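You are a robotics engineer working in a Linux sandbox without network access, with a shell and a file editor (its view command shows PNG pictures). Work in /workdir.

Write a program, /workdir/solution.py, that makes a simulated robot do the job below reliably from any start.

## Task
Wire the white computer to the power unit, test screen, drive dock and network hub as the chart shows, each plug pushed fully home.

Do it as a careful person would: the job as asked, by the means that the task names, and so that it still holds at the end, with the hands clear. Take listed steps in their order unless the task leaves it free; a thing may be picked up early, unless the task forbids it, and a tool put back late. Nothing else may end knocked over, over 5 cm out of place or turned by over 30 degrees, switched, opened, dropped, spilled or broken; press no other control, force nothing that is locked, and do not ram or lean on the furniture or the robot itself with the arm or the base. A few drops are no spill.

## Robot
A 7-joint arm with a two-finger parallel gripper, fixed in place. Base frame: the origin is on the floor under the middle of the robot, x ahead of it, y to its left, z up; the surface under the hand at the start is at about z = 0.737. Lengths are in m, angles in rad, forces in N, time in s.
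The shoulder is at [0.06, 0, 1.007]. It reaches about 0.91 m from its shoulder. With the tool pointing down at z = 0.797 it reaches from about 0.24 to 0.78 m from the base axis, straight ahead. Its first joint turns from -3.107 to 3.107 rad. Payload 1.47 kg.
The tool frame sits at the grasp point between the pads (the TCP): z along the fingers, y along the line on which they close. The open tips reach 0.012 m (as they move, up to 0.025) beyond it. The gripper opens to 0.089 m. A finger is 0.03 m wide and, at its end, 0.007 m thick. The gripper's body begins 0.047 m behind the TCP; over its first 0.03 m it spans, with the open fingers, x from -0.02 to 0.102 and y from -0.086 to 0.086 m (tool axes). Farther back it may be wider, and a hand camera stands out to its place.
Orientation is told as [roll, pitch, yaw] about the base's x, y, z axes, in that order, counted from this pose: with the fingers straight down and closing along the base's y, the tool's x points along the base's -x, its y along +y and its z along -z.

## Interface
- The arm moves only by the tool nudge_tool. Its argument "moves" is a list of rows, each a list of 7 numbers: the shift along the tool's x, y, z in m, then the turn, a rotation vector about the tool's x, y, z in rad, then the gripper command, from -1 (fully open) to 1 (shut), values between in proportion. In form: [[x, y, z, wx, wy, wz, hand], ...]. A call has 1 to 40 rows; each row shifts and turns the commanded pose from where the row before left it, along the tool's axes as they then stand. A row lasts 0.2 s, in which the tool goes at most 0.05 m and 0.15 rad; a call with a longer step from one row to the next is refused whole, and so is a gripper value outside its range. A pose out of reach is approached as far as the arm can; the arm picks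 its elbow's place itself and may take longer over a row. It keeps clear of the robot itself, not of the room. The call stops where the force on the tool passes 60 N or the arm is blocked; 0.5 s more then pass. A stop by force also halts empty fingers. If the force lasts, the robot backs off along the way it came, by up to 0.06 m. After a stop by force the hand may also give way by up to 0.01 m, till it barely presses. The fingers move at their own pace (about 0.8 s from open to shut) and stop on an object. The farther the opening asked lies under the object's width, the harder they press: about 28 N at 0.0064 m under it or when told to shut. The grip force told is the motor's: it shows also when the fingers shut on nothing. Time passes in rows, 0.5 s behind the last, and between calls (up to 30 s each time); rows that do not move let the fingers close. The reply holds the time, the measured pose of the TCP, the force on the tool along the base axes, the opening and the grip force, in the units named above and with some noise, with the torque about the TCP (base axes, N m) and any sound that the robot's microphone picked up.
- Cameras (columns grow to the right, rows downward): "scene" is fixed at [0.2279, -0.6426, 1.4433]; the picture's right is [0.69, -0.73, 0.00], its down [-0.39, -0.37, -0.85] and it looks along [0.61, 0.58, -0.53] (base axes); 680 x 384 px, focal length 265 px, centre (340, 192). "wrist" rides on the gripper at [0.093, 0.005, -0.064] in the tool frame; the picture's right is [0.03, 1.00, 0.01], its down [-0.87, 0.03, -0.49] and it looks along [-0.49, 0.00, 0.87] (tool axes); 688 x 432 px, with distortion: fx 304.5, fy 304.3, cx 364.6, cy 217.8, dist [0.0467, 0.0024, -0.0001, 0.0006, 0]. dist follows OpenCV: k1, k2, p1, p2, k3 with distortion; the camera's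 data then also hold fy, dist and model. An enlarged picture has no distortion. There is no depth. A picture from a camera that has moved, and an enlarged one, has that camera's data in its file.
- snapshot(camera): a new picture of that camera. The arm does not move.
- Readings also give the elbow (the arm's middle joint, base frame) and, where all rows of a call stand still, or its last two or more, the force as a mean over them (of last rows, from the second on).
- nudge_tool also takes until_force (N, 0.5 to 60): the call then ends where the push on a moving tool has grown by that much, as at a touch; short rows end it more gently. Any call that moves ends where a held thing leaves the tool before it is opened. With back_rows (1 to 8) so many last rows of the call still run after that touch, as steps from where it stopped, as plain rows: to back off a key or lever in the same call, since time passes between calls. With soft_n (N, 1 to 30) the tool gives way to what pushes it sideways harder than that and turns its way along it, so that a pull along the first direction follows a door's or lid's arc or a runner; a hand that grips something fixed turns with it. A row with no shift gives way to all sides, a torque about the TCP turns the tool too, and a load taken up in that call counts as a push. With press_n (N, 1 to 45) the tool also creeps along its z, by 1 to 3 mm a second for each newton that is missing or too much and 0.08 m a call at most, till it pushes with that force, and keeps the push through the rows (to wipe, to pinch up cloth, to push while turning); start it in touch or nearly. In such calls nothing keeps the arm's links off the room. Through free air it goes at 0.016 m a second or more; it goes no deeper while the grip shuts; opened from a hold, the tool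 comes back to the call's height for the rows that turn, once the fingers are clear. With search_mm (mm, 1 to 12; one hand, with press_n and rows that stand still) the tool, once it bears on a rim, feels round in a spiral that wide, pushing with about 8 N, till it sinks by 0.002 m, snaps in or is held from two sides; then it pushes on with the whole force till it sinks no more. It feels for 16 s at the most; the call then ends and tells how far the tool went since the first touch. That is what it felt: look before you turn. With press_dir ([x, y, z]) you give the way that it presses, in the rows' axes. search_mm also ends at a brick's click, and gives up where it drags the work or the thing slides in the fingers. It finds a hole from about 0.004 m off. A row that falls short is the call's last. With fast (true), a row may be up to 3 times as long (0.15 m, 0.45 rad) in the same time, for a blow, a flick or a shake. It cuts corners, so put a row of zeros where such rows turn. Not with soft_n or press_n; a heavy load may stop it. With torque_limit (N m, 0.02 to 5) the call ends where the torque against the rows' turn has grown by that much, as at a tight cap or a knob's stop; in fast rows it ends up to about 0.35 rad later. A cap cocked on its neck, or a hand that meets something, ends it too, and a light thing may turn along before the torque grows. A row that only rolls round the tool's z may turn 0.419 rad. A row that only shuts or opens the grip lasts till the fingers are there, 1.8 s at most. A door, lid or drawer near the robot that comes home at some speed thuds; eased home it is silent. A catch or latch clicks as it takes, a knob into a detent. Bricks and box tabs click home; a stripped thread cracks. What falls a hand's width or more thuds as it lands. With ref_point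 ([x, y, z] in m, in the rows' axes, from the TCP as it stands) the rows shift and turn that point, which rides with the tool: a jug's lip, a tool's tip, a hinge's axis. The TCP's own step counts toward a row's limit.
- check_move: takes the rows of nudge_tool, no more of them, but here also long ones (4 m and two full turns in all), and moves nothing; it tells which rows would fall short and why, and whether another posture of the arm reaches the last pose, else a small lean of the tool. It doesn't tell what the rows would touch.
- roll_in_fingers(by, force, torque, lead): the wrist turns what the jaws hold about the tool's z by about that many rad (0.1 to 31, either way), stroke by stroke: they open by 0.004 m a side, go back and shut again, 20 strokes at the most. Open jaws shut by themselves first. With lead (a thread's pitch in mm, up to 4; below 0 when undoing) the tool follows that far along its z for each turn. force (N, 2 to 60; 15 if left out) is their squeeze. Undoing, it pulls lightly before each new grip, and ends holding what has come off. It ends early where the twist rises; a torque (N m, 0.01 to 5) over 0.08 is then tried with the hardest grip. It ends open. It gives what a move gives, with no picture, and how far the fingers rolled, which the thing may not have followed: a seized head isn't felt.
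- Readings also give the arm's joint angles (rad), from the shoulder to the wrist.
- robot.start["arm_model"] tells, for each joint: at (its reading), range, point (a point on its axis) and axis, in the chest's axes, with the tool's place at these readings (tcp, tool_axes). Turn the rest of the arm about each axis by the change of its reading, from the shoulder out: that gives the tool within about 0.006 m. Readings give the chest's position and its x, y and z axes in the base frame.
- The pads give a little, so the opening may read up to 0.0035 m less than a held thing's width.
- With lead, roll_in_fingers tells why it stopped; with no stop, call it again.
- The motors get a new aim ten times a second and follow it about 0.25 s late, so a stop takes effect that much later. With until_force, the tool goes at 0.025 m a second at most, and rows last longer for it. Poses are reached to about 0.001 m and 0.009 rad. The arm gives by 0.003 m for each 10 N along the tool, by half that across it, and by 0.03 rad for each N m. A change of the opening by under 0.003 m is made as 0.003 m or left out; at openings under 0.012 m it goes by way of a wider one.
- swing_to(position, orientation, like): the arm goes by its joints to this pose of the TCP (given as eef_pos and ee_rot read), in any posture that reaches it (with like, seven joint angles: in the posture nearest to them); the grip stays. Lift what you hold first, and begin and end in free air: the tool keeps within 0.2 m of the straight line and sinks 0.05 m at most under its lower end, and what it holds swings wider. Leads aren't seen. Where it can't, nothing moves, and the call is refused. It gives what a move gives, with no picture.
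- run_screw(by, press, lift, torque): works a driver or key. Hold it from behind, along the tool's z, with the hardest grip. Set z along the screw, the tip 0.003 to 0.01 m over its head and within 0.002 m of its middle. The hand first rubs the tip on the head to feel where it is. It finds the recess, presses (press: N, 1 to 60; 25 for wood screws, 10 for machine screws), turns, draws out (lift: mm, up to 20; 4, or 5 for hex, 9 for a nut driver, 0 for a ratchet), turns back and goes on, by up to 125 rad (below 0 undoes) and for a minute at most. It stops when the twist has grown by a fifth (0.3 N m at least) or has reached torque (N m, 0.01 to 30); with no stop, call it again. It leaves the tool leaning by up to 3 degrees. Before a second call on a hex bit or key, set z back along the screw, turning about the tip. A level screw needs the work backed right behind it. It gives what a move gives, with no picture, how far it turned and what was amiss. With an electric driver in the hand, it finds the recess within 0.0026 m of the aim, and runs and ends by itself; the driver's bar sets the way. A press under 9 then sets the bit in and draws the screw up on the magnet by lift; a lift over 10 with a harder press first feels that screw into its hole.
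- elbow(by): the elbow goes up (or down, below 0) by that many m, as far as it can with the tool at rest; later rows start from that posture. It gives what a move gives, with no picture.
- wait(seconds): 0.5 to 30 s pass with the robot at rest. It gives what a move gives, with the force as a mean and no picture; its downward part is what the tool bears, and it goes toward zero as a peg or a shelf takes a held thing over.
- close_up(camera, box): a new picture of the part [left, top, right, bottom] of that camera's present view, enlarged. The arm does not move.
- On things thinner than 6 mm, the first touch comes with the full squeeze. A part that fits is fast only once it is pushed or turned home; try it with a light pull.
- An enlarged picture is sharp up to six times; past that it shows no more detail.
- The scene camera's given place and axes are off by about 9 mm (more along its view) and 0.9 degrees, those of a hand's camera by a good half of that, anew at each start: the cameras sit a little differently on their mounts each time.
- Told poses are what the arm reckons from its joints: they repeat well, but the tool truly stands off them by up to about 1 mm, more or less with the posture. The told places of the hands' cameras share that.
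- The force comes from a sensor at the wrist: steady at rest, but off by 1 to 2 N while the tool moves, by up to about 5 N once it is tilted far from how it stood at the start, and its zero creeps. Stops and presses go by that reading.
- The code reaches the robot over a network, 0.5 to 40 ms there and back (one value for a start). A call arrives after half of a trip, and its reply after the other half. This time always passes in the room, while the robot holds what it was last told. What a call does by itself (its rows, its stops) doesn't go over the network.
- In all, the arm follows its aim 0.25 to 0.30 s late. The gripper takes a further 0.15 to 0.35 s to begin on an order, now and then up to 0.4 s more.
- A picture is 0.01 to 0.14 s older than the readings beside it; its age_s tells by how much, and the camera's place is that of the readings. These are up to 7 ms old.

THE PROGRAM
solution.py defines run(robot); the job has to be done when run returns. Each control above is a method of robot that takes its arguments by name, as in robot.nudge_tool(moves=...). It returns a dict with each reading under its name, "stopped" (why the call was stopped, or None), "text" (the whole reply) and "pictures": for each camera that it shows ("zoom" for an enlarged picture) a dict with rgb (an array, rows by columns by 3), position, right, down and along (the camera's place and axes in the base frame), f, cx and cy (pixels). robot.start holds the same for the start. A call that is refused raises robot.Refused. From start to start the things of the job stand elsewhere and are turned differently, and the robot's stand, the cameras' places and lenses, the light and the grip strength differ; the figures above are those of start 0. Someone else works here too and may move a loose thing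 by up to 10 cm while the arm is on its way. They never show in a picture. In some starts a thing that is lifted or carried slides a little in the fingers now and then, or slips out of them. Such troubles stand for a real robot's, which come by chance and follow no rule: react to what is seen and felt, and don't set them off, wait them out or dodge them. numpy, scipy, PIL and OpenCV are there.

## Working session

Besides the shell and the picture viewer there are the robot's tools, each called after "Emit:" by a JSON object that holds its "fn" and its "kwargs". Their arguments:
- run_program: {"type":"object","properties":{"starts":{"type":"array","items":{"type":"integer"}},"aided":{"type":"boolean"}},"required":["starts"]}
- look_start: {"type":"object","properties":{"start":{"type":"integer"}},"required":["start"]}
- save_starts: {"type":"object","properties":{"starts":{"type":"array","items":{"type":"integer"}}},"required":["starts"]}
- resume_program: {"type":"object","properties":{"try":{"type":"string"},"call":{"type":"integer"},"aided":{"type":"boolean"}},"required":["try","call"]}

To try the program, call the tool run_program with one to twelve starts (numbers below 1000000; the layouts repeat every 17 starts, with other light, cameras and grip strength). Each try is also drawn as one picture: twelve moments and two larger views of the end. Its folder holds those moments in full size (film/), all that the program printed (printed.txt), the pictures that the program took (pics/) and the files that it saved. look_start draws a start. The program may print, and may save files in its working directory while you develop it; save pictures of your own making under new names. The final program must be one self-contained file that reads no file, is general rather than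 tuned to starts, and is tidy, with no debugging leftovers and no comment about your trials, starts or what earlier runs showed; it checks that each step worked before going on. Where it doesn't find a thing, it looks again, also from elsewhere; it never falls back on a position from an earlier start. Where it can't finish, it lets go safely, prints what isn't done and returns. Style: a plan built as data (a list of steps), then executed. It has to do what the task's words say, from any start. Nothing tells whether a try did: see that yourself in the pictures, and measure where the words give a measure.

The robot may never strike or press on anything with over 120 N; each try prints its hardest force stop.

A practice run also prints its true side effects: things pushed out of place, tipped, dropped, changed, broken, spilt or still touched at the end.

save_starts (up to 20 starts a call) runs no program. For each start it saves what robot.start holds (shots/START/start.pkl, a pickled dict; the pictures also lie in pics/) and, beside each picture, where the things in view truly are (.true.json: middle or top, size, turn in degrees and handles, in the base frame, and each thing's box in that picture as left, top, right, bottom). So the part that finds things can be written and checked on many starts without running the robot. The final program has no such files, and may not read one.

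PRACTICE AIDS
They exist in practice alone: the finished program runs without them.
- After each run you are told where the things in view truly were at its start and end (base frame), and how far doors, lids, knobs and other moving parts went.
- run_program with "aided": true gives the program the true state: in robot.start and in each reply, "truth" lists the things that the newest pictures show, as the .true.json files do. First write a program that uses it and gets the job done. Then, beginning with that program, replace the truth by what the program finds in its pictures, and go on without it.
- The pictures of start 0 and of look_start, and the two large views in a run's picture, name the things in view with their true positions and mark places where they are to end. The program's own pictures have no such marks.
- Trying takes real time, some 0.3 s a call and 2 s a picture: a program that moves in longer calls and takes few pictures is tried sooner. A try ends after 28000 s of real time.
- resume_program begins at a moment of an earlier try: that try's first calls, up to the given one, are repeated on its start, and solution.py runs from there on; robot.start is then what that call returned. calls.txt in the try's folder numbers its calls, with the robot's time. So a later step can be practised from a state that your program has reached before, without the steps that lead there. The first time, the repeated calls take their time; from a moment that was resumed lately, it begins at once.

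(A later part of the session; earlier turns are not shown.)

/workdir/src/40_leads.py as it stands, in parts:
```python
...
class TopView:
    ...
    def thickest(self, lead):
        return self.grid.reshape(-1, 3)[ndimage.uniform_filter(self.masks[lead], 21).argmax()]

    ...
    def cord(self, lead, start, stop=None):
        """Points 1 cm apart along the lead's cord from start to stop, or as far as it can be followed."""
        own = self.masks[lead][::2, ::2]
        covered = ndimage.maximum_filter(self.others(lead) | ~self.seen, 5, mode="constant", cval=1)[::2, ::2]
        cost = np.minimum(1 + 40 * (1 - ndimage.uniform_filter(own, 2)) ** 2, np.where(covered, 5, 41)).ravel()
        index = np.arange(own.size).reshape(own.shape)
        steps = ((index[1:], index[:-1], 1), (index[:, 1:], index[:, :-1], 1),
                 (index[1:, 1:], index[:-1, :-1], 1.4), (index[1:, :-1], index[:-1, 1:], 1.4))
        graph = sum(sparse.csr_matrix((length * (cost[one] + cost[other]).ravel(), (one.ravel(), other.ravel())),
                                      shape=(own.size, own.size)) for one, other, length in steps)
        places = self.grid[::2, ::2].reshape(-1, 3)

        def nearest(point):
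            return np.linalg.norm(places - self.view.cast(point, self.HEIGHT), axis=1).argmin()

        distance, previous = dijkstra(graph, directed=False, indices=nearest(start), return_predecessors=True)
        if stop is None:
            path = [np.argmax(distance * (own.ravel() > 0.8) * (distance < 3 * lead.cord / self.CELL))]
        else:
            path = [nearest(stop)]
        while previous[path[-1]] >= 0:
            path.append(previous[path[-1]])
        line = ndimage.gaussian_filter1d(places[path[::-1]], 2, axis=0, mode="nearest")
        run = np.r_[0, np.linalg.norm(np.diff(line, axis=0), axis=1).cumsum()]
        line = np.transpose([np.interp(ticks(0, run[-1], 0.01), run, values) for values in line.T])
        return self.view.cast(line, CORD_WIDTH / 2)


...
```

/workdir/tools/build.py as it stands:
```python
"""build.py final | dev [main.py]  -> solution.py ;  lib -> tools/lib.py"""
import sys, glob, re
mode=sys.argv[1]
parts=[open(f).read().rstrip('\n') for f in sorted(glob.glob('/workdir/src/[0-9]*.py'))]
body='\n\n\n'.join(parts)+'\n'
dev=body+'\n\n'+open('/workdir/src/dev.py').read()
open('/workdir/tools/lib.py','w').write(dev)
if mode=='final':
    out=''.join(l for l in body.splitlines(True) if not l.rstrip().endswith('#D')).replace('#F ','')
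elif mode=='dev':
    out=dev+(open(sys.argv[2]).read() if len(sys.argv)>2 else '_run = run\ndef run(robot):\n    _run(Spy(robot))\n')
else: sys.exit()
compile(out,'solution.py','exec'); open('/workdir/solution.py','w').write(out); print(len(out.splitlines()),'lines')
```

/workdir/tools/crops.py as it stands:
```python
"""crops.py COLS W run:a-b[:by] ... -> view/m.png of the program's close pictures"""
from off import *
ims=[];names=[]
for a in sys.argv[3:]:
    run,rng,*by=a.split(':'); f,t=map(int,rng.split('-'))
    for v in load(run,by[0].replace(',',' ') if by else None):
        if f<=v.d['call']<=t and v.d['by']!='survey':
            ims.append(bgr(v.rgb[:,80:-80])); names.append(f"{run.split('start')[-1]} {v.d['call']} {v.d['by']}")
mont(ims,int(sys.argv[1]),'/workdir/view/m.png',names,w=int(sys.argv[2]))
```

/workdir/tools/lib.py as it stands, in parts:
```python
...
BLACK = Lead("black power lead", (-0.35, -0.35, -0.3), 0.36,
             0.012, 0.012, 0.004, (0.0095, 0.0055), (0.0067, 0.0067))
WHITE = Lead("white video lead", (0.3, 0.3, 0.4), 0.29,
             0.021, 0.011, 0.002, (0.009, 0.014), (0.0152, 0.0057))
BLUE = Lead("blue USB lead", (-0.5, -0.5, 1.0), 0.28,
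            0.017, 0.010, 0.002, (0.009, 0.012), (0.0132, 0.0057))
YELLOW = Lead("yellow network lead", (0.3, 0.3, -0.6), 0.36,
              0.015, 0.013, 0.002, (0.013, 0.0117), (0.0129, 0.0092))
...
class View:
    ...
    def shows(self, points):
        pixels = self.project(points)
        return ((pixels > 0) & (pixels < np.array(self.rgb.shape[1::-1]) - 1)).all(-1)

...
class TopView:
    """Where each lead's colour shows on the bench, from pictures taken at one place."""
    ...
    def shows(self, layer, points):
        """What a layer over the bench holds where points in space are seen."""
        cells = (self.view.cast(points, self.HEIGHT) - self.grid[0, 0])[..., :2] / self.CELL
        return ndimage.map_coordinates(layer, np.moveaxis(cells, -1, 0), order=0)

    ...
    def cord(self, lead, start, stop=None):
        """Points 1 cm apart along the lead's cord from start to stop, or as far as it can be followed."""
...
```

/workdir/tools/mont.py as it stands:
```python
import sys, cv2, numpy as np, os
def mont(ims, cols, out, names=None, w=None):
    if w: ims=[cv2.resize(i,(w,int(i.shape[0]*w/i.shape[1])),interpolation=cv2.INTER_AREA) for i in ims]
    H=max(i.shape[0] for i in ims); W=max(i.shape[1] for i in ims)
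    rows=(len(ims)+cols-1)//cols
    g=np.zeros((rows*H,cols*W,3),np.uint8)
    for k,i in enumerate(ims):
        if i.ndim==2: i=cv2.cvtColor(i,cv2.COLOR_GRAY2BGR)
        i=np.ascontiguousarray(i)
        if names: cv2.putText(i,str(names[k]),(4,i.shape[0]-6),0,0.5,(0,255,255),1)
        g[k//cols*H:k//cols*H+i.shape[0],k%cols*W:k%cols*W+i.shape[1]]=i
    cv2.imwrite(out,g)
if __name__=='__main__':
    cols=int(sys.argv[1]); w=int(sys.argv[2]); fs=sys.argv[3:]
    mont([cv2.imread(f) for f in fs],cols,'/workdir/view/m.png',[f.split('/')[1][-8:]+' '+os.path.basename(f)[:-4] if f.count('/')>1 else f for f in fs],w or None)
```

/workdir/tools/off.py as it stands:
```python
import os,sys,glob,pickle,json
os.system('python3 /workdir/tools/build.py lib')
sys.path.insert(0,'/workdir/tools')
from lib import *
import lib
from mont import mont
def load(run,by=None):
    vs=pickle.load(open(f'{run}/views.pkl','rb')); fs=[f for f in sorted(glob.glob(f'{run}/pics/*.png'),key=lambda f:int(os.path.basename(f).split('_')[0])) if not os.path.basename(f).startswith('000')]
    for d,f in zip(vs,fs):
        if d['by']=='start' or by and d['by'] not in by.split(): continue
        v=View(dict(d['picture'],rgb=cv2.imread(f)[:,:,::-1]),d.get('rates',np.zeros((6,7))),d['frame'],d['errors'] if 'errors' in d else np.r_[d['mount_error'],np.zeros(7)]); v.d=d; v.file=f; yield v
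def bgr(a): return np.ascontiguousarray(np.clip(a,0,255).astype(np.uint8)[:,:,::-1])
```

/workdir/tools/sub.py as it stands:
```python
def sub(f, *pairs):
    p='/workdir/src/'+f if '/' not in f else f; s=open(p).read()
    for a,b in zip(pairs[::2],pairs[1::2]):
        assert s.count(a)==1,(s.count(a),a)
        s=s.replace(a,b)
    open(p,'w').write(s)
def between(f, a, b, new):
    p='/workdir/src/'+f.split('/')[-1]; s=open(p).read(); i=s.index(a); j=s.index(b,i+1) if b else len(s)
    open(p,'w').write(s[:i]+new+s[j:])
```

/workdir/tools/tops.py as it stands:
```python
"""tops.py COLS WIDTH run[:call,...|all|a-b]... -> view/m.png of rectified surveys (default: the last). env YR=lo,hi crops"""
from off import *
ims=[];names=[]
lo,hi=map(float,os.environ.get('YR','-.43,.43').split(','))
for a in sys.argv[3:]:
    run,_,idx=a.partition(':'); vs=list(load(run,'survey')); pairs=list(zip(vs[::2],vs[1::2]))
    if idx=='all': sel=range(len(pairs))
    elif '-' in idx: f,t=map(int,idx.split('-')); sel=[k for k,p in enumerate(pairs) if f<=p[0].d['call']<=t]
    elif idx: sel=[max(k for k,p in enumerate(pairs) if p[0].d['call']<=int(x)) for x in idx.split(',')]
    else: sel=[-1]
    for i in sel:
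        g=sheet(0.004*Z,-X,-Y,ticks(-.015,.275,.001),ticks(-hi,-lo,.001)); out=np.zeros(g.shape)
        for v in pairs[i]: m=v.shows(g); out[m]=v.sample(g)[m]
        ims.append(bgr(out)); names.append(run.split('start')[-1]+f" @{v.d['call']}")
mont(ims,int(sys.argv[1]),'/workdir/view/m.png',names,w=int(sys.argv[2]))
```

Emit:
{"fn": "run_program", "kwargs": {"starts": [5104,5108,5110,5113,5115,5124,5141,5119,5120,5131]}}

```text
start 5104: the program ran to its end; ended at 629 s after 450 calls; force stops 0; side effects: none; picture: runs/040_start5104/film.png
truly, at the start (base frame, m): black lead middle [0.336, 0.312, 0.731]; black plug middle [0.417, 0.431, 0.737], turned -91.0 degrees; black plug middle [0.367, 0.125, 0.737], turned -164.0 degrees; yellow lead middle [0.331, -0.035, 0.728]; yellow plug middle [0.411, 0.121, 0.738], turned -52.0 degrees; yellow plug middle [0.381, -0.205, 0.738], turned -129.0 degrees; white lead middle [0.441, 0.147, 0.734]; white plug middle [0.421, 0.309, 0.737], turned 8.0 degrees; white plug middle [0.446, -0.015, 0.737], turned 175.0 degrees; blue lead middle [0.527, 0.082, 0.734]; blue plug middle [0.513, 0.237, 0.736], turned 21.0 degrees; blue plug middle [0.522, -0.072, 0.736], turned 154.0 degrees
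truly, at the end (base frame, m): black lead middle [0.511, 0.346, 0.749]; black plug middle [0.602, 0.454, 0.767], turned -91.0 degrees; black plug middle [0.6, 0.226, 0.767], turned -91.0 degrees; yellow lead middle [0.508, -0.056, 0.75]; yellow plug middle [0.6, 0.042, 0.767], turned -91.0 degrees; yellow plug middle [0.597, -0.171, 0.767], turned -91.0 degrees; white lead middle [0.518, 0.266, 0.756]; white plug middle [0.6, 0.334, 0.767], turned -90.0 degrees; white plug middle [0.599, 0.182, 0.767], turned -91.0 degrees; blue lead middle [0.517, 0.024, 0.752]; blue plug middle [0.598, 0.088, 0.767], turned -91.0 degrees; blue plug middle [0.597, -0.047, 0.767], turned -91.0 degrees
All eight plugs are home.

start 5108: the program ran to its end; ended at 681 s after 492 calls; force stops 0; side effects: none; picture: runs/040_start5108/film.png
truly, at the start (base frame, m): black lead middle [0.521, 0.288, 0.75]; black plug middle [0.581, 0.446, 0.753], turned -53.0 degrees; black plug middle [0.515, 0.098, 0.753], turned 172.0 degrees; yellow lead middle [0.345, 0.228, 0.741]; yellow plug middle [0.419, 0.367, 0.755], turned -70.0 degrees; yellow plug middle [0.394, 0.049, 0.754], turned -150.0 degrees; white lead middle [0.471, 0.392, 0.75]; white plug middle [0.53, 0.521, 0.753], turned -47.0 degrees; white plug middle [0.513, 0.243, 0.753], turned -150.0 degrees; blue lead middle [0.58, 0.079, 0.75]; blue plug middle [0.59, 0.239, 0.752], turned -2.0 degrees; blue plug middle [0.559, -0.079, 0.752], turned 170.0 degrees
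truly, at the end (base frame, m): black lead middle [0.551, 0.457, 0.766]; black plug middle [0.647, 0.555, 0.783], turned -94.0 degrees; black plug middle [0.629, 0.328, 0.783], turned -95.0 degrees; yellow lead middle [0.517, 0.051, 0.769]; yellow plug middle [0.617, 0.144, 0.783], turned -94.0 degrees; yellow plug middle [0.6, -0.068, 0.783], turned -95.0 degrees; white lead middle [0.55, 0.373, 0.772]; white plug middle [0.637, 0.435, 0.783], turned -94.0 degrees; white plug middle [0.626, 0.284, 0.783], turned -94.0 degrees; blue lead middle [0.533, 0.135, 0.771]; blue plug middle [0.618, 0.19, 0.783], turned -94.0 degrees; blue plug middle [0.608, 0.054, 0.783], turned -94.0 degrees
All eight plugs are home.

start 5110: the program ran to its end; ended at 918 s after 650 calls; force stops 0; side effects: none; picture: runs/040_start5110/film.png
truly, at the start (base frame, m): black lead middle [0.418, 0.415, 0.736]; black plug middle [0.369, 0.606, 0.739], turned 17.0 degrees; black plug middle [0.414, 0.222, 0.739], turned 165.0 degrees; yellow lead middle [0.491, 0.254, 0.736]; yellow plug middle [0.597, 0.407, 0.739], turned -54.0 degrees; yellow plug middle [0.427, 0.07, 0.739], turned 162.0 degrees; white lead middle [0.469, 0.38, 0.736]; white plug middle [0.483, 0.544, 0.738], turned -4.0 degrees; white plug middle [0.461, 0.215, 0.738], turned 180.0 degrees; blue lead middle [0.504, 0.103, 0.736]; blue plug middle [0.567, 0.246, 0.738], turned -23.0 degrees; blue plug middle [0.5, -0.04, 0.738], turned -143.0 degrees
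truly, at the end (base frame, m): black lead middle [0.507, 0.496, 0.752]; black plug middle [0.6, 0.602, 0.769], turned -91.0 degrees; black plug middle [0.594, 0.375, 0.769], turned -92.0 degrees; yellow lead middle [0.496, 0.092, 0.754]; yellow plug middle [0.591, 0.19, 0.768], turned -91.0 degrees; yellow plug middle [0.585, -0.022, 0.769], turned -92.0 degrees; white lead middle [0.515, 0.415, 0.752]; white plug middle [0.597, 0.483, 0.769], turned -92.0 degrees; white plug middle [0.593, 0.331, 0.769], turned -92.0 degrees; blue lead middle [0.51, 0.178, 0.756]; blue plug middle [0.59, 0.237, 0.769], turned -92.0 degrees; blue plug middle [0.586, 0.101, 0.769], turned -91.0 degrees
All eight plugs are home.

start 5113: the program ran to its end; ended at 542 s after 391 calls; force stops 0; side effects: none; picture: runs/040_start5113/film.png
truly, at the start (base frame, m): black lead middle [0.42, 0.296, 0.747]; black plug middle [0.327, 0.471, 0.747], turned 30.0 degrees; black plug middle [0.464, 0.107, 0.747], turned 180.0 degrees; yellow lead middle [0.476, 0.215, 0.745]; yellow plug middle [0.43, 0.401, 0.748], turned -5.0 degrees; yellow plug middle [0.523, 0.026, 0.748], turned -171.0 degrees; white lead middle [0.383, 0.402, 0.744]; white plug middle [0.376, 0.566, 0.747], turned 3.0 degrees; white plug middle [0.39, 0.237, 0.747], turned -177.0 degrees; blue lead middle [0.489, 0.083, 0.746]; blue plug middle [0.532, 0.236, 0.747], turned -15.0 degrees; blue plug middle [0.465, -0.074, 0.746], turned -177.0 degrees
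truly, at the end (base frame, m): black lead middle [0.429, 0.466, 0.761]; black plug middle [0.51, 0.581, 0.777], turned -86.0 degrees; black plug middle [0.527, 0.354, 0.777], turned -86.0 degrees; yellow lead middle [0.457, 0.06, 0.762]; yellow plug middle [0.542, 0.17, 0.778], turned -86.0 degrees; yellow plug middle [0.557, -0.042, 0.777], turned -87.0 degrees; white lead middle [0.441, 0.386, 0.767]; white plug middle [0.519, 0.461, 0.777], turned -86.0 degrees; white plug middle [0.53, 0.31, 0.778], turned -86.0 degrees; blue lead middle [0.461, 0.15, 0.765]; blue plug middle [0.537, 0.216, 0.777], turned -86.0 degrees; blue plug middle [0.547, 0.08, 0.777], turned -85.0 degrees
All eight plugs are home.

start 5115: the program ran to its end; ended at 550 s after 402 calls; force stops 0; side effects: none; picture: runs/040_start5115/film.png
truly, at the start (base frame, m): black lead middle [0.495, 0.226, 0.747]; black plug middle [0.53, 0.407, 0.75], turned -35.0 degrees; black plug middle [0.507, 0.03, 0.75], turned 176.0 degrees; yellow lead middle [0.428, -0.001, 0.747]; yellow plug middle [0.465, 0.188, 0.75], turned -18.0 degrees; yellow plug middle [0.461, -0.187, 0.75], turned -143.0 degrees; white lead middle [0.584, 0.136, 0.747]; white plug middle [0.565, 0.298, 0.749], turned 17.0 degrees; white plug middle [0.595, -0.028, 0.749], turned -176.0 degrees; blue lead middle [0.56, -0.026, 0.747]; blue plug middle [0.563, 0.134, 0.749], turned -1.0 degrees; blue plug middle [0.557, -0.185, 0.749], turned 179.0 degrees
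truly, at the end (base frame, m): black lead middle [0.556, 0.347, 0.763]; black plug middle [0.646, 0.456, 0.78], turned -90.0 degrees; black plug middle [0.646, 0.228, 0.78], turned -91.0 degrees; yellow lead middle [0.556, -0.055, 0.765]; yellow plug middle [0.647, 0.044, 0.779], turned -90.0 degrees; yellow plug middle [0.647, -0.169, 0.78], turned -90.0 degrees; white lead middle [0.565, 0.266, 0.763]; white plug middle [0.646, 0.335, 0.78], turned -90.0 degrees; white plug middle [0.645, 0.184, 0.78], turned -91.0 degrees; blue lead middle [0.564, 0.028, 0.767]; blue plug middle [0.645, 0.09, 0.78], turned -90.0 degrees; blue plug middle [0.645, -0.046, 0.779], turned -91.0 degrees
All eight plugs are home.

start 5124: the program ran to its end; ended at 584 s after 424 calls; force stops 0; side effects: none; picture: runs/040_start5124/film.png
truly, at the start (base frame, m): black lead middle [0.462, 0.375, 0.75]; black plug middle [0.408, 0.565, 0.753], turned 25.0 degrees; black plug middle [0.454, 0.18, 0.753], turned 168.0 degrees; yellow lead middle [0.557, 0.205, 0.752]; yellow plug middle [0.631, 0.383, 0.753], turned -9.0 degrees; yellow plug middle [0.434, 0.059, 0.753], turned 143.0 degrees; white lead middle [0.549, 0.33, 0.75]; white plug middle [0.494, 0.485, 0.752], turned 20.0 degrees; white plug middle [0.606, 0.176, 0.752], turned -160.0 degrees; blue lead middle [0.594, 0.136, 0.75]; blue plug middle [0.585, 0.295, 0.753], turned -1.0 degrees; blue plug middle [0.611, -0.022, 0.752], turned -173.0 degrees
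truly, at the end (base frame, m): black lead middle [0.534, 0.424, 0.764]; black plug middle [0.614, 0.541, 0.783], turned -85.0 degrees; black plug middle [0.634, 0.314, 0.783], turned -85.0 degrees; yellow lead middle [0.57, 0.026, 0.768]; yellow plug middle [0.651, 0.131, 0.783], turned -85.0 degrees; yellow plug middle [0.67, -0.082, 0.783], turned -85.0 degrees; white lead middle [0.55, 0.342, 0.766]; white plug middle [0.624, 0.421, 0.783], turned -84.0 degrees; white plug middle [0.637, 0.269, 0.783], turned -84.0 degrees; blue lead middle [0.571, 0.11, 0.77]; blue plug middle [0.645, 0.176, 0.783], turned -85.0 degrees; blue plug middle [0.657, 0.041, 0.783], turned -85.0 degrees
All eight plugs are home.

start 5141: the program ran to its end; ended at 591 s after 410 calls; force stops 0; side effects: none; picture: runs/040_start5141/film.png
truly, at the start (base frame, m): black lead middle [0.463, 0.374, 0.75]; black plug middle [0.405, 0.562, 0.753], turned 29.0 degrees; black plug middle [0.454, 0.179, 0.753], turned 168.0 degrees; yellow lead middle [0.556, 0.205, 0.752]; yellow plug middle [0.624, 0.384, 0.753], turned -6.0 degrees; yellow plug middle [0.434, 0.059, 0.753], turned 143.0 degrees; white lead middle [0.549, 0.33, 0.75]; white plug middle [0.494, 0.485, 0.752], turned 20.0 degrees; white plug middle [0.606, 0.176, 0.752], turned -160.0 degrees; blue lead middle [0.594, 0.137, 0.75]; blue plug middle [0.585, 0.295, 0.753], turned -1.0 degrees; blue plug middle [0.611, -0.022, 0.752], turned -173.0 degrees
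truly, at the end (base frame, m): black lead middle [0.535, 0.426, 0.765]; black plug middle [0.614, 0.541, 0.783], turned -85.0 degrees; black plug middle [0.634, 0.314, 0.783], turned -85.0 degrees; yellow lead middle [0.569, 0.026, 0.769]; yellow plug middle [0.652, 0.131, 0.783], turned -85.0 degrees; yellow plug middle [0.67, -0.082, 0.783], turned -85.0 degrees; white lead middle [0.556, 0.345, 0.768]; white plug middle [0.624, 0.421, 0.783], turned -85.0 degrees; white plug middle [0.637, 0.269, 0.783], turned -83.0 degrees; blue lead middle [0.571, 0.099, 0.77]; blue plug middle [0.645, 0.176, 0.783], turned -84.0 degrees; blue plug middle [0.657, 0.04, 0.782], turned -85.0 degrees
All eight plugs are home.

start 5119: the program ran to its end; ended at 901 s after 625 calls; force stops 1, the hardest at 62 N; side effects: none; picture: runs/040_start5119/film.png
truly, at the start (base frame, m): black lead middle [0.403, 0.329, 0.739]; black plug middle [0.379, 0.521, 0.741], turned -17.0 degrees; black plug middle [0.486, 0.159, 0.741], turned -131.0 degrees; yellow lead middle [0.382, 0.194, 0.739]; yellow plug middle [0.446, 0.375, 0.748], turned -29.0 degrees; yellow plug middle [0.362, -0.001, 0.742], turned 180.0 degrees; white lead middle [0.456, 0.5, 0.738]; white plug middle [0.544, 0.598, 0.741], turned -75.0 degrees; white plug middle [0.477, 0.352, 0.741], turned -143.0 degrees; blue lead middle [0.534, 0.155, 0.738]; blue plug middle [0.556, 0.309, 0.74], turned 3.0 degrees; blue plug middle [0.459, 0.024, 0.74], turned 132.0 degrees
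truly, at the end (base frame, m): black lead middle [0.531, 0.43, 0.753]; black plug middle [0.604, 0.571, 0.771], turned -90.0 degrees; black plug middle [0.597, 0.344, 0.771], turned -91.0 degrees; yellow lead middle [0.503, 0.074, 0.753]; yellow plug middle [0.593, 0.16, 0.772], turned -92.0 degrees; yellow plug middle [0.586, -0.053, 0.771], turned -92.0 degrees; white lead middle [0.518, 0.385, 0.753]; white plug middle [0.599, 0.452, 0.77], turned -91.0 degrees; white plug middle [0.595, 0.3, 0.771], turned -91.0 degrees; blue lead middle [0.51, 0.149, 0.758]; blue plug middle [0.592, 0.206, 0.771], turned -92.0 degrees; blue plug middle [0.588, 0.07, 0.771], turned -92.0 degrees
All eight plugs are home.

start 5120: the program ran to its end; ended at 882 s after 620 calls; force stops 0; side effects: none; picture: runs/040_start5120/film.png
truly, at the start (base frame, m): black lead middle [0.551, 0.272, 0.739]; black plug middle [0.463, 0.44, 0.742], turned 55.0 degrees; black plug middle [0.551, 0.082, 0.742], turned 162.0 degrees; yellow lead middle [0.503, 0.179, 0.739]; yellow plug middle [0.463, 0.363, 0.742], turned 30.0 degrees; yellow plug middle [0.436, 0.016, 0.742], turned 133.0 degrees; white lead middle [0.514, 0.427, 0.74]; white plug middle [0.495, 0.588, 0.741], turned 11.0 degrees; white plug middle [0.523, 0.264, 0.742], turned 177.0 degrees; blue lead middle [0.603, 0.137, 0.739]; blue plug middle [0.587, 0.296, 0.741], turned 6.0 degrees; blue plug middle [0.605, -0.021, 0.741], turned 177.0 degrees
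truly, at the end (base frame, m): black lead middle [0.559, 0.449, 0.75]; black plug middle [0.647, 0.558, 0.771], turned -91.0 degrees; black plug middle [0.635, 0.331, 0.771], turned -92.0 degrees; yellow lead middle [0.53, 0.053, 0.759]; yellow plug middle [0.627, 0.147, 0.772], turned -93.0 degrees; yellow plug middle [0.616, -0.065, 0.772], turned -94.0 degrees; white lead middle [0.562, 0.384, 0.757]; white plug middle [0.64, 0.439, 0.772], turned -94.0 degrees; white plug middle [0.633, 0.287, 0.772], turned -93.0 degrees; blue lead middle [0.543, 0.137, 0.76]; blue plug middle [0.627, 0.193, 0.772], turned -93.0 degrees; blue plug middle [0.62, 0.058, 0.771], turned -93.0 degrees
All eight plugs are home.

start 5131: the program ran to its end; ended at 645 s after 456 calls; force stops 0; side effects: none; picture: runs/040_start5131/film.png
truly, at the start (base frame, m): black lead middle [0.252, 0.385, 0.749]; black plug middle [0.182, 0.569, 0.752], turned 13.0 degrees; black plug middle [0.269, 0.193, 0.752], turned 177.0 degrees; yellow lead middle [0.456, 0.207, 0.75]; yellow plug middle [0.347, 0.368, 0.752], turned 41.0 degrees; yellow plug middle [0.493, 0.024, 0.752], turned 170.0 degrees; white lead middle [0.361, 0.401, 0.749]; white plug middle [0.357, 0.562, 0.751], turned 8.0 degrees; white plug middle [0.314, 0.25, 0.751], turned 158.0 degrees; blue lead middle [0.44, 0.279, 0.748]; blue plug middle [0.429, 0.435, 0.751], turned 16.0 degrees; blue plug middle [0.433, 0.126, 0.751], turned -174.0 degrees; wiring chart middle [0.741, 0.478, 0.884], turned -78.0 degrees
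truly, at the end (base frame, m): black lead middle [0.331, 0.539, 0.763]; black plug middle [0.391, 0.669, 0.781], turned -76.0 degrees; black plug middle [0.447, 0.449, 0.782], turned -76.0 degrees; yellow lead middle [0.441, 0.166, 0.765]; yellow plug middle [0.495, 0.271, 0.782], turned -76.0 degrees; yellow plug middle [0.547, 0.064, 0.782], turned -76.0 degrees; white lead middle [0.36, 0.465, 0.764]; white plug middle [0.42, 0.553, 0.781], turned -76.0 degrees; white plug middle [0.458, 0.406, 0.782], turned -75.0 degrees; blue lead middle [0.428, 0.221, 0.762]; blue plug middle [0.481, 0.314, 0.781], turned -74.0 degrees; blue plug middle [0.515, 0.183, 0.781], turned -76.0 degrees
All eight plugs are home.
```

```bash
cd /workdir && python3 tools/summ.py runs/040_* | cut -c1-600
```

```text
040_start5104: ok(32N/18); ok; @151 mouth 21.1; ok; @182 no grasp; @184 slide whi [-.18 -.04 -1.73] [.03 .02] [1.25 .03]; @188 rub caught; @202 high ; ok; ok; ok; @326 refused; ok(32N/13); ok
040_start5108: ok; @86 high ; ok; @131 covered; ok; @185 covered; @186 drag whi 10 [-.16 .21] [-.03 -.06]; ok; @254 no grasp; @258 no grasp; @260 rake blu [-.05 -.32 -1.67] [-.05 .04] [-.1 .3]; @262 STOP rake:row 15: force; ok; @320 covered; @321 drag blu 3 [-.09 -. ] [-.06 -.04]; ok; ok(33N/16); ok
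040_start5110: ok; ok; @131 covered; @140 high .05; @162 mouth 21.1; @171 mouth 21.1; @180 mouth 21.1; @190 mouth 21.1; @200 mouth 21.1; @201 width .0211; @215 laid out [-.02 .02]; @215 !!white the plug did not go in 17N/28; @231 high .05; @254 mouth 21.6; @265 mouth 21.1; @275 mouth 21.1; @284 mouth 21.1; @295 mouth 21.1; @296 width .022; @310 laid out [ .02 -.04]; @310 !!white the plug did not go in 16N/32; @331 slide whi [-.1 .23 1.26] [ . -.03] [1.25 .03]; ok; ok; ok; @480 covered; @481 drag blu 2 [-.06 .02] [-.05 -.05]; @485 STOP draw_out:row 6: force; @492 refused; @508 high ; ok; ok; ok
040_start5113: ok; ok; ok; ok; ok; @221 refused; @222 refused; ok; @270 no grasp; @274 covered; @276 rake yel [-.04 -.23 -1.49] [-.06 -.03] [.08 .7 ]; @278 STOP rake:row 23: force; ok; ok
040_start5115: ok; ok; ok; ok; ok; ok; ok; ok
040_start5119: @48 !!black the lead was caught or lost on the way; ok; ok; ok; @195 covered; @196 drag whi 4 [-.17 .15] [-.02 .07]; @209 drag whi 14 [-.07 .21] [-.03 -.01]; @213 STOP draw_out:row 2: force; @223 drag whi 15 [-.07 .21] [-.03 -.01]; @227 STOP draw_out:row 3: force; @237 drag whi 15 [-.07 .22] [-.03 -. ]; @239 STOP close_on:row 11: force; @239 !!white the fingers met something on their way down; @246 !!white the lead cannot be got at; @254 no plug; @255 drag whi 15 [-.07 .22] [-.03 .01]; @258 !!white the fingers closed on nothing; @267 drag whi 14 [-.07 .21] [-.03 . ]; @271 STOP d
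040_start5120: @61 no grasp; @63 rake bla [-.19 .19 2.58] [-. .06] [1.01 .03]; @82 high ; ok; @132 no grasp; @134 rake bla [-.1 -.01 -1.31] [-.08 .01] [.26 .3 ]; @152 no grasp; @154 rake bla [-.18 -. -1.85] [-.02 .03] [-.28 .3 ]; @172 no grasp; @173 drag bla 22 [-.13 .25] [.02 .05]; @195 high ; @227 stuck 12.1; @251 pressed .0034; ok(31N/29); ok; ok; @365 no grasp; @369 covered; @371 slide blu [-.03 -.26 -1.57] [-.08 .05] [. .7]; ok; @437 covered; @438 drag blu 2 [-.11 .02] [-.04 -.06]; ok; @502 high .09; @525 mouth 15.1; ok(29N/21); ok
040_start5124: ok; ok; @122 covered; @131 high ; ok; @176 high ; ok; ok; @261 covered; @262 drag blu 4 [-.12 .01] [-.03 -.06]; @280 high ; ok; ok; ok
040_start5131: ok; ok; ok; ok; ok; @264 threaded; @265 drag blu 13 [-.1 -.07] [ . -.07]; @286 high ; ok; ok; ok; @440 pressed .0005
040_start5141: ok; ok; @113 covered; @118 high ; ok; @156 covered; @157 aloft whi 8 [-.11 .16] [-.04 -.02]; @160 !!white the fingers closed on nothing; @173 high ; ok; ok; @255 covered; @256 drag blu 9 [-.13 -.04] [ .02 -.07]; @273 high ; ok; ok; ok
```

```bash
cd /workdir && python3 tools/summ.py runs/040_start5119 | cut -c590-1400; grep -E "gap screen" runs/040_start5119/log.txt | cut -c1-100;  grep -E "^\[4[4-8] " runs/040_start5119/log.txt | sed 's/ q \[[^]]*\]//; s/  */ /g' | cut -c1-220 | tail -3; YR=-0.1,0.4 tools/py tools/tops.py 4 380 runs/040_start5119:20-330
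```

```text
@271 STOP draw_out:row 3: force; @281 drag whi 14 [-.07 .21] [-.03 .01]; @283 STOP close_on:row 12: force; @283 !!white the fingers met something on their way down; @289 !!white the lead cannot be got at; ok; ok; ok; ok; @495 STOP push:row 3: the force on the tool passed its limit at; @496 STOP push:row 2: the held thing left the tool; the command; @498 pressed .0011; @520 no plug; @521 swing whi 4 [-.23 .17] [ .09 -.1 ]; ok(54N/32); @603 pressed .0008
[185 262.3] gap screen VIDEO [ 0.3 -0.5 -0. ] -0.0031 1.0 
[473 679.8] gap screen VIDEO [-1.1 -0.1 -0. ] -0.0379 1.0 
[499 713.2] gap screen VIDEO [-1.  -0.3 -0. ] -0.0231 1.0 
[580 841.4] gap screen VIDEO [-0.8  1.  -0. ] -0.0752 1.0 
[604 874.4] gap screen VIDEO [-0.5 -0.9 -0. ] 0.012 1.0 
[47 63.5] mv carry [-0.1401 0.2566 0.0861 1.1078 0.3603 -0.0031] err [-1.3 -0.4 1.1] F [0.3 0. 0.2] w 0.0119 
[48 64.3] mv carry [-0.1405 0.257 0.0849 1.1095 0.3593 0.0015] err [-54.2 -51.9 -0.1] F [-0. 0.3 0.1] w 0.0119 STOP None 
[48 64.3] SETBACK black power lead the lead was caught or lost on the way
```

View /workdir/view/m.png

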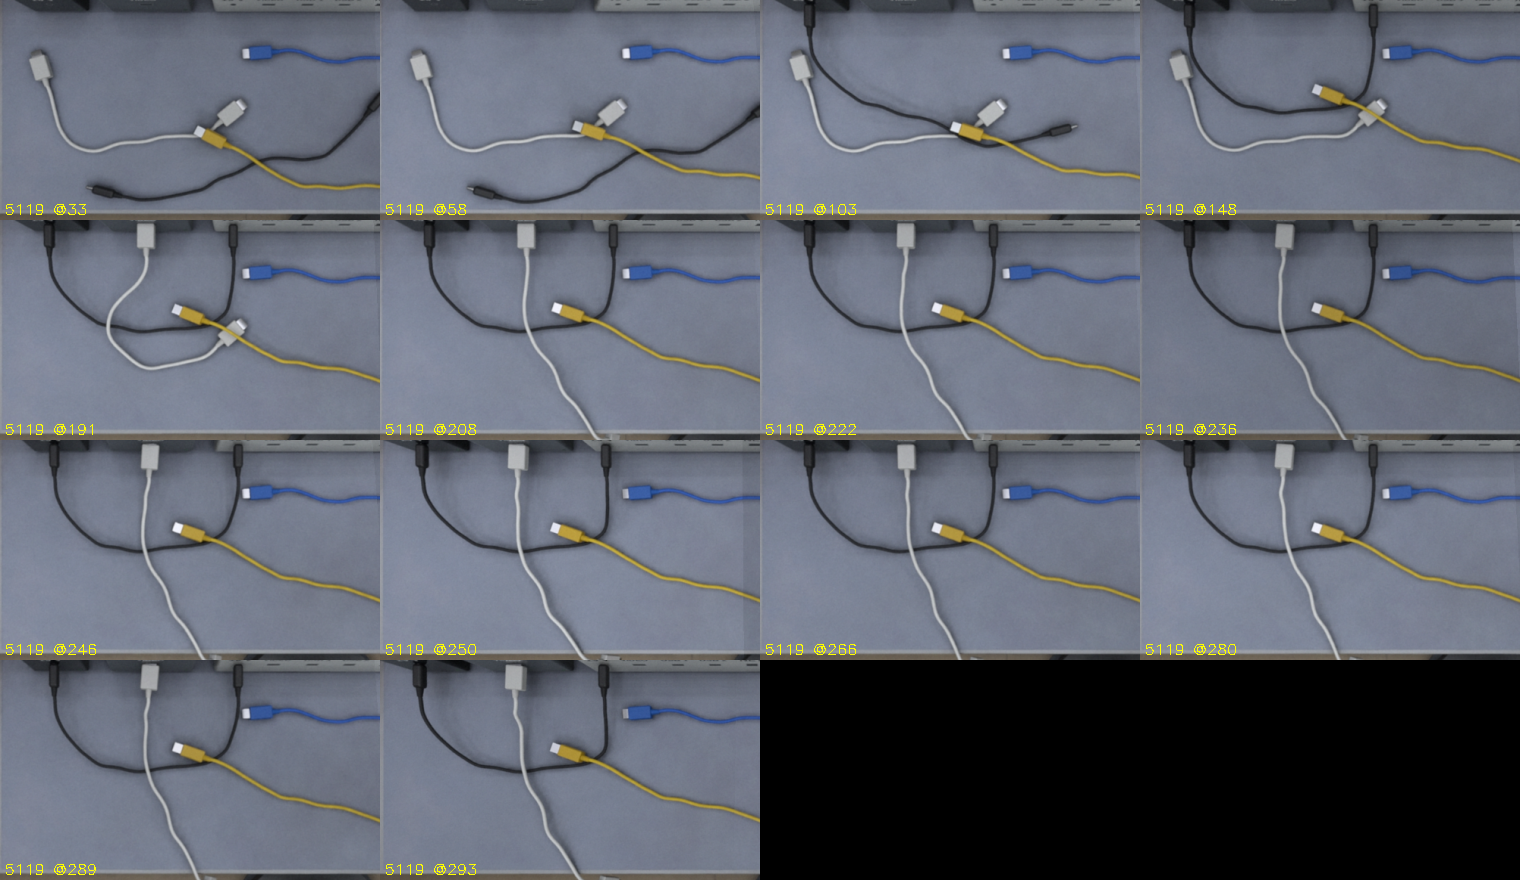

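```bash
cd /workdir && tools/py - <<'E'
from off import *
vs=[v for v in load('runs/040_start5119','survey') if v.d['call'] in (207,208)]
top=TopView(*vs); a=vs[0].d['sockets']['screen VIDEO']-0.04*X
line=top.cord(WHITE,a); print(len(line),line[-1]); print(top.shows(top.tint,line).round(2),top.shows(top.tone,line).round(2))
im=np.stack([top.masks[BLUE],top.masks[WHITE],top.masks[YELLOW]],-1)*255
im2=np.stack([top.tint*200+128]*3,-1); im3=np.stack([top.tone*200+128]*3,-1)
im=np.concatenate([i[::-1,::-1][:,100:330] for i in (im,im2,im3)],1)
cv2.imwrite('view/m.png',cv2.resize(im.clip(0,255).astype(np.uint8),None,fx=1.5,fy=1.5,interpolation=0))
E
```

```text
19 [-0.0985  0.1636  0.0022]
[ 0.11  0.13  0.12  0.12  0.12  0.12  0.1   0.12  0.12  0.12  0.12  0.   -0.01 -0.02 -0.02  0.    0.19  0.17  0.09] [ 0.29  0.43  0.37  0.36  0.38  0.41  0.27  0.41  0.4   0.37  0.04 -0.3  -0.22 -0.19 -0.22 -0.41 -0.26  0.59  0.68]
```

View /workdir/view/m.png

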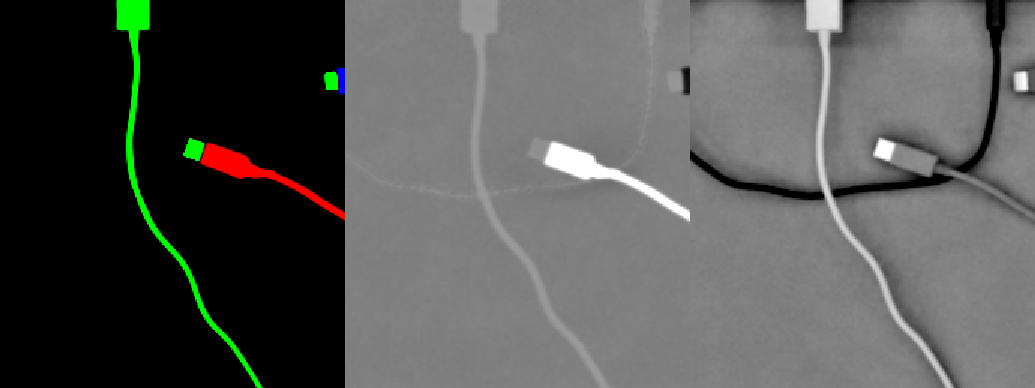

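```bash
cd /workdir && tools/py - <<'E'
from sub import *
sub('src/40_leads.py','''            path = [np.argmax(distance * (own.ravel() > 0.8) * (distance < 3 * lead.cord / self.CELL))]
''','''            tree = sparse.csr_matrix((own.ravel() + 1e-6, (previous.clip(0), index.ravel())), shape=graph.shape)
            path = [np.argmax(dijkstra(tree, indices=nearest(start)) - 0.1 * distance)]  # the way with the most cord
''')
E
tools/py - <<'E'
from off import *
for run,call,lead,sock in (('040_start5119',208,WHITE,'screen VIDEO'),('040_start5119',191,WHITE,'screen VIDEO'),('040_start5119',103,BLACK,'power 19 V'),('035_start5107',148,WHITE,'computer VIDEO'),('035_start5107',516,YELLOW,None),('035_start5107',29,WHITE,None),('035_start5107',29,BLUE,None),('029_start3414',244,BLUE,'dock USB')):
    vs=[v for v in load('runs/'+run,'survey') if v.d['call'] in (call-1,call)]
    top=TopView(*vs); line=top.cord(lead,vs[0].d['sockets'][sock]-0.04*X if sock else top.thickest(lead)); print(lead.name[:3],len(line),line[0,:2].round(2),line[-1,:2].round(2))
E
tools/lg runs/040_start5110 131 162 | grep -v "mv \(hover\|carry\|push\|rise\)" | cut -c1-120; tools/lg runs/040_start5119 473 499 | grep -v "mv push" | cut -c1-100
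```

```text
whi 26 [-0.03  0.21] [-0.26  0.12]
whi 34 [-0.03  0.21] [-0.13  0.08]
bla 41 [-0.03  0.34] [-0.16 -0.01]
whi 27 [-0.03  0.04] [-0.13  0.25]
yel 19 [-0.1   0.09] [-0.26  0.01]
whi 36 [-0.05 -0.04] [-0.14  0.29]
blu 35 [-0.07  0.08] [-0.07 -0.26]
blu 32 [-0.04 -0.19] [-0.05  0.08]
131 inspect [-.1304 .2589 .0056 1.5261 .0005 .0001] .8033 -.0 
131 inspect [-.1302 .2589 .0056 1.5246 -.006 .1523] .7901 .0 
131 inspect [-.1282 .2594 .0107 1.4362 -.0714 1.4488] .6525 .0007 
131 inspect [-.1302 .2589 .0056 1.5249 -.0051 .1495] .7901 .0 
131 inspect [-.127 .2588 .0177 1.4421 .3218 -.0086] .4862 -.0004 
131 inspect [-.1298 .2513 .0294 1.407 -.4251 -.1912] .2111 .0003 
131 *covered
135 inspect [-.1433 -.0721 .0056 -1.5489 -.0001 -.] .7104 .0 
135 inspect [-.1435 -.0721 .0064 -1.5484 -.0057 -.0246] .8852 -.0 
139 fit_roll [-.1436 -.0721 .0063 -1.5496 -.005 .0377] .8642 -.0 
139 fit_roll [-.1436 -.0721 .0062 -1.5493 -.0046 .0379] .8665 -.0 
139 fit_roll [-.1436 -.0721 .0063 -1.549 -.0027 .0352] .862 -.0 
139 fit_roll [-.1436 -.0721 .0062 -1.5498 -.0073 .048] .8691 -.0 
139 fit_roll [-.1434 -.0719 .0063 -1.5537 .0218 -.2451] .6224 .0001 
139 fit_roll [-.1458 -.0732 .0143 -1.5467 -.0545 1.2434] .5213 .0006 
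140 *high .05
142 hover [-.0004 .0005 -. .0022 .0001 -.0001] 1.0
145 regard [-. -.9 -.] [-.0051 .0004 -.] .7979 
154 regard [-.7 -.4 -.] [-.0074 .0002 -.0001] .7447 
156 push [-8.1 . .5] [-1.2 -.6 .2] [.002 .002 -.002]
157 push [-6.7 . .2] [-3.3 -.4 .8] [.002 -. -.002]
158 push [-6.3 .1 .3] [-6.9 -.8 1.9] [.004 -.003 -.002]
159 push [-6. .2 .5] [-8.9 -1.4 1.4] [.005 -.007 -.003]
160 push [-6. .2 .5] [-13.3 -1.5 2.1] [. -.006 .001]
161 push [-5.9 .1 .6] [-14.7 -1.2 .5] [.004 -.008 -.003]
162 *mouth 21.1
473 gap screen VIDEO [-1.1 -.1 -.] -.0379 1.0 
478 push [-1. .4 .7] [-1.9 -.3 .5] [.005 -.001 -.004]
479 push [-.8 .4 .6] [-4.2 -.7 .7] [.005 -.003 -.004]
480 push [-.9 1.8 -.2] [-7.1 -1.2 .9] [.006 -.004 -.004]
481 push [-1. 2.3 -.7] [-9.8 -1.6 .7] [.008 -.002 -.002]
482 push [-.8 2.5 -1.2] [-11.8 -1.9 1.1] [.009 -.002 -.002]
483 push [-.6 2.9 -1.6] [-14.7 -2.9 1.3] [.001 -.004 -.003]
484 push [-.5 3. -1.6] [-18.5 -4.4 2.8] [.003 -.006 -.002]
485 push [-.4 2.9 -1.8] [-21.8 -6.1 3.5] [.004 -.003 -.009]
486 push [-.3 3. -1.9] [-24.3 -7.2 4.8] [.002 -.003 -.009]
487 push [-.2 3.2 -1.8] [-27.6 -9. 5.2] [.001 -.004 -.01]
488 push [-.2 3. -1.8] [-31.2 -10.1 6.2] [.007 -.006 -.002]
489 push [-.2 3.2 -2.1] [-34.7 -11.9 7.6] [.004 .003 -.004]
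490 push [-.2 3.7 -2.2] [-38.2 -13.4 8.8] [.004 .001 -.004]
491 push [-.1 3.9 -2.2] [-41.9 -15. 10.2] [.003 -.001 -.005]
492 push [-. 4. -2.3] [-45.5 -16.5 11.5] [.003 -.001 -.005]
493 push [-. 4. -2.2] [-47.8 -17.6 12.4] [.003 -.007 -.003]
494 push [.1 4. -2.4] [-51.2 -19. 13.3] [.006 -.006 -.006]
495 push [-.4 2.1 -2.] [-54.5 -20.8 13.7] [-.002 -.011 -.005]
498 *pressed .0011
499 gap screen VIDEO [-1. -.3 -.] -.0231 1.0 
```

```bash
cd /workdir && grep -E "regard|SEATED|loose" runs/040_start5110/log.txt | sed 's/  */ /g' | awk -F'[][]' '{split($2,a," "); if (a[1]>120 && a[1]<430) print}' | cut -c1-90; grep -E "\] push" runs/040_start5110/log.txt | sed 's/  */ /g' | awk -F'[][]' '{split($2,a," "); if (a[1]==167 || a[1]==176 || a[1]==186 || a[1]==196 || a[1]==250) print}' | cut -c1-90; tools/py tools/crops.py 3 480 runs/040_start5110:145-154 runs/040_start5110:244-246 runs/040_start5110:350-420
```

```text
[127 174.8] loose [(1.16, array([-0.144, -0.073, -1.571])), (1.01, array([-0.13 , 0.26 , 1
[145 203.2] regard [-0. -0.9 -0. ] [-0.0051 0.0004 -0. ] 0.7979 
[154 217.5] regard [-0.7 -0.4 -0. ] [-0.0074 0.0002 -0.0001] 0.7447 
[164 229.7] regard [ 0.3 -0.6 -0. ] [-0.0076 0.0002 -0.0001] 0.7872 
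[173 240.8] regard [ 0. -0.3 -0. ] [-0.007 0.0003 -0.0001] 0.7872 
[182 251.9] regard [ 0.2 -0.6 -0. ] [-0.0064 0.0004 -0.0001] 0.7872 
[192 264.5] regard [-0.1 -0.5 0. ] [-0.0067 0.0004 -0.0001] 0.7553 
[222 310.4] loose [(1.18, array([-0.164, -0.055, -1.571])), (1.16, array([-0.12 , 0.275, 1
[236 331.8] regard [ 0.6 -0.9 -0. ] [-0.0068 -0.0004 0.0001] 0.5106 
[245 344.4] regard [-0.1 -0.5 -0. ] [-0.0067 -0.0001 0.0001] 0.4787 
[256 358.1] regard [-0.2 -0.8 -0. ] [-0.0077 -0.0001 0.0001] 0.5213 
[267 371.5] regard [-0.3 -0.4 -0. ] [-0.0075 -0. -0. ] 0.5745 
[277 383.8] regard [-0.3 -0.9 -0. ] [-0.0096 -0.0001 0.0002] 0.6809 
[286 394.9] regard [-0.1 -0.3 0. ] [-0.0078 0.0001 -0.0001] 0.7553 
[317 439.8] loose [(1.22, array([-0.101, 0.235, 1.309])), (1.2, array([-0.211, -0.078, -1.
[349 491.1] loose [(1.19, array([-0.104, 0.217, 1.309])), (1.18, array([-0.216, -0.097, -1
[363 512.2] regard [ 0.2 -0.2 0. ] [-0.0001 -0.0007 -0.0002] 0.7979 
[372 524.5] regard [-0.1 -0.2 0. ] [-0.0015 -0.0008 -0.0002] 0.8421 
[388 545.0] SEATED screen VIDEO [ -0.6
[394 552.1] loose [(1.22, array([-0.215, -0.018, -1.833]))]
[404 566.6] regard [ 0.1 -0.4 0. ] [-0.0024 0.0007 -0. ] 0.8085 
[413 582.0] regard [-0.3 -0.3 0. ] [-0.0026 0.0008 -0.0001] 0.7128 
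[429 602.6] SEATED computer VIDEO [ -0.3
[167 233.9] push [-6.4 -0.2 -0.5] [-3. -0.5 0.6] [ 0.006 -0.003 -0. ] None
[176 245.0] push [-6.5 0.2 -0. ] [-5. -0.6 -0.4] [-0.004 -0.005 -0.002] None
[186 257.3] push [-7.2 -0.3 -0.2] [-8.9 -1.9 2.5] [-0.001 -0.001 -0.006] None
[196 269.9] push [-6.1 0.3 -0.2] [-6.5 -0.5 0.5] [ 0.001 -0.006 0.001] None
[250 351.1] push [-5.9 2.5 -0.1] [-8.5 -1.7 1.9] [-0.002 -0.003 0. ] None
```

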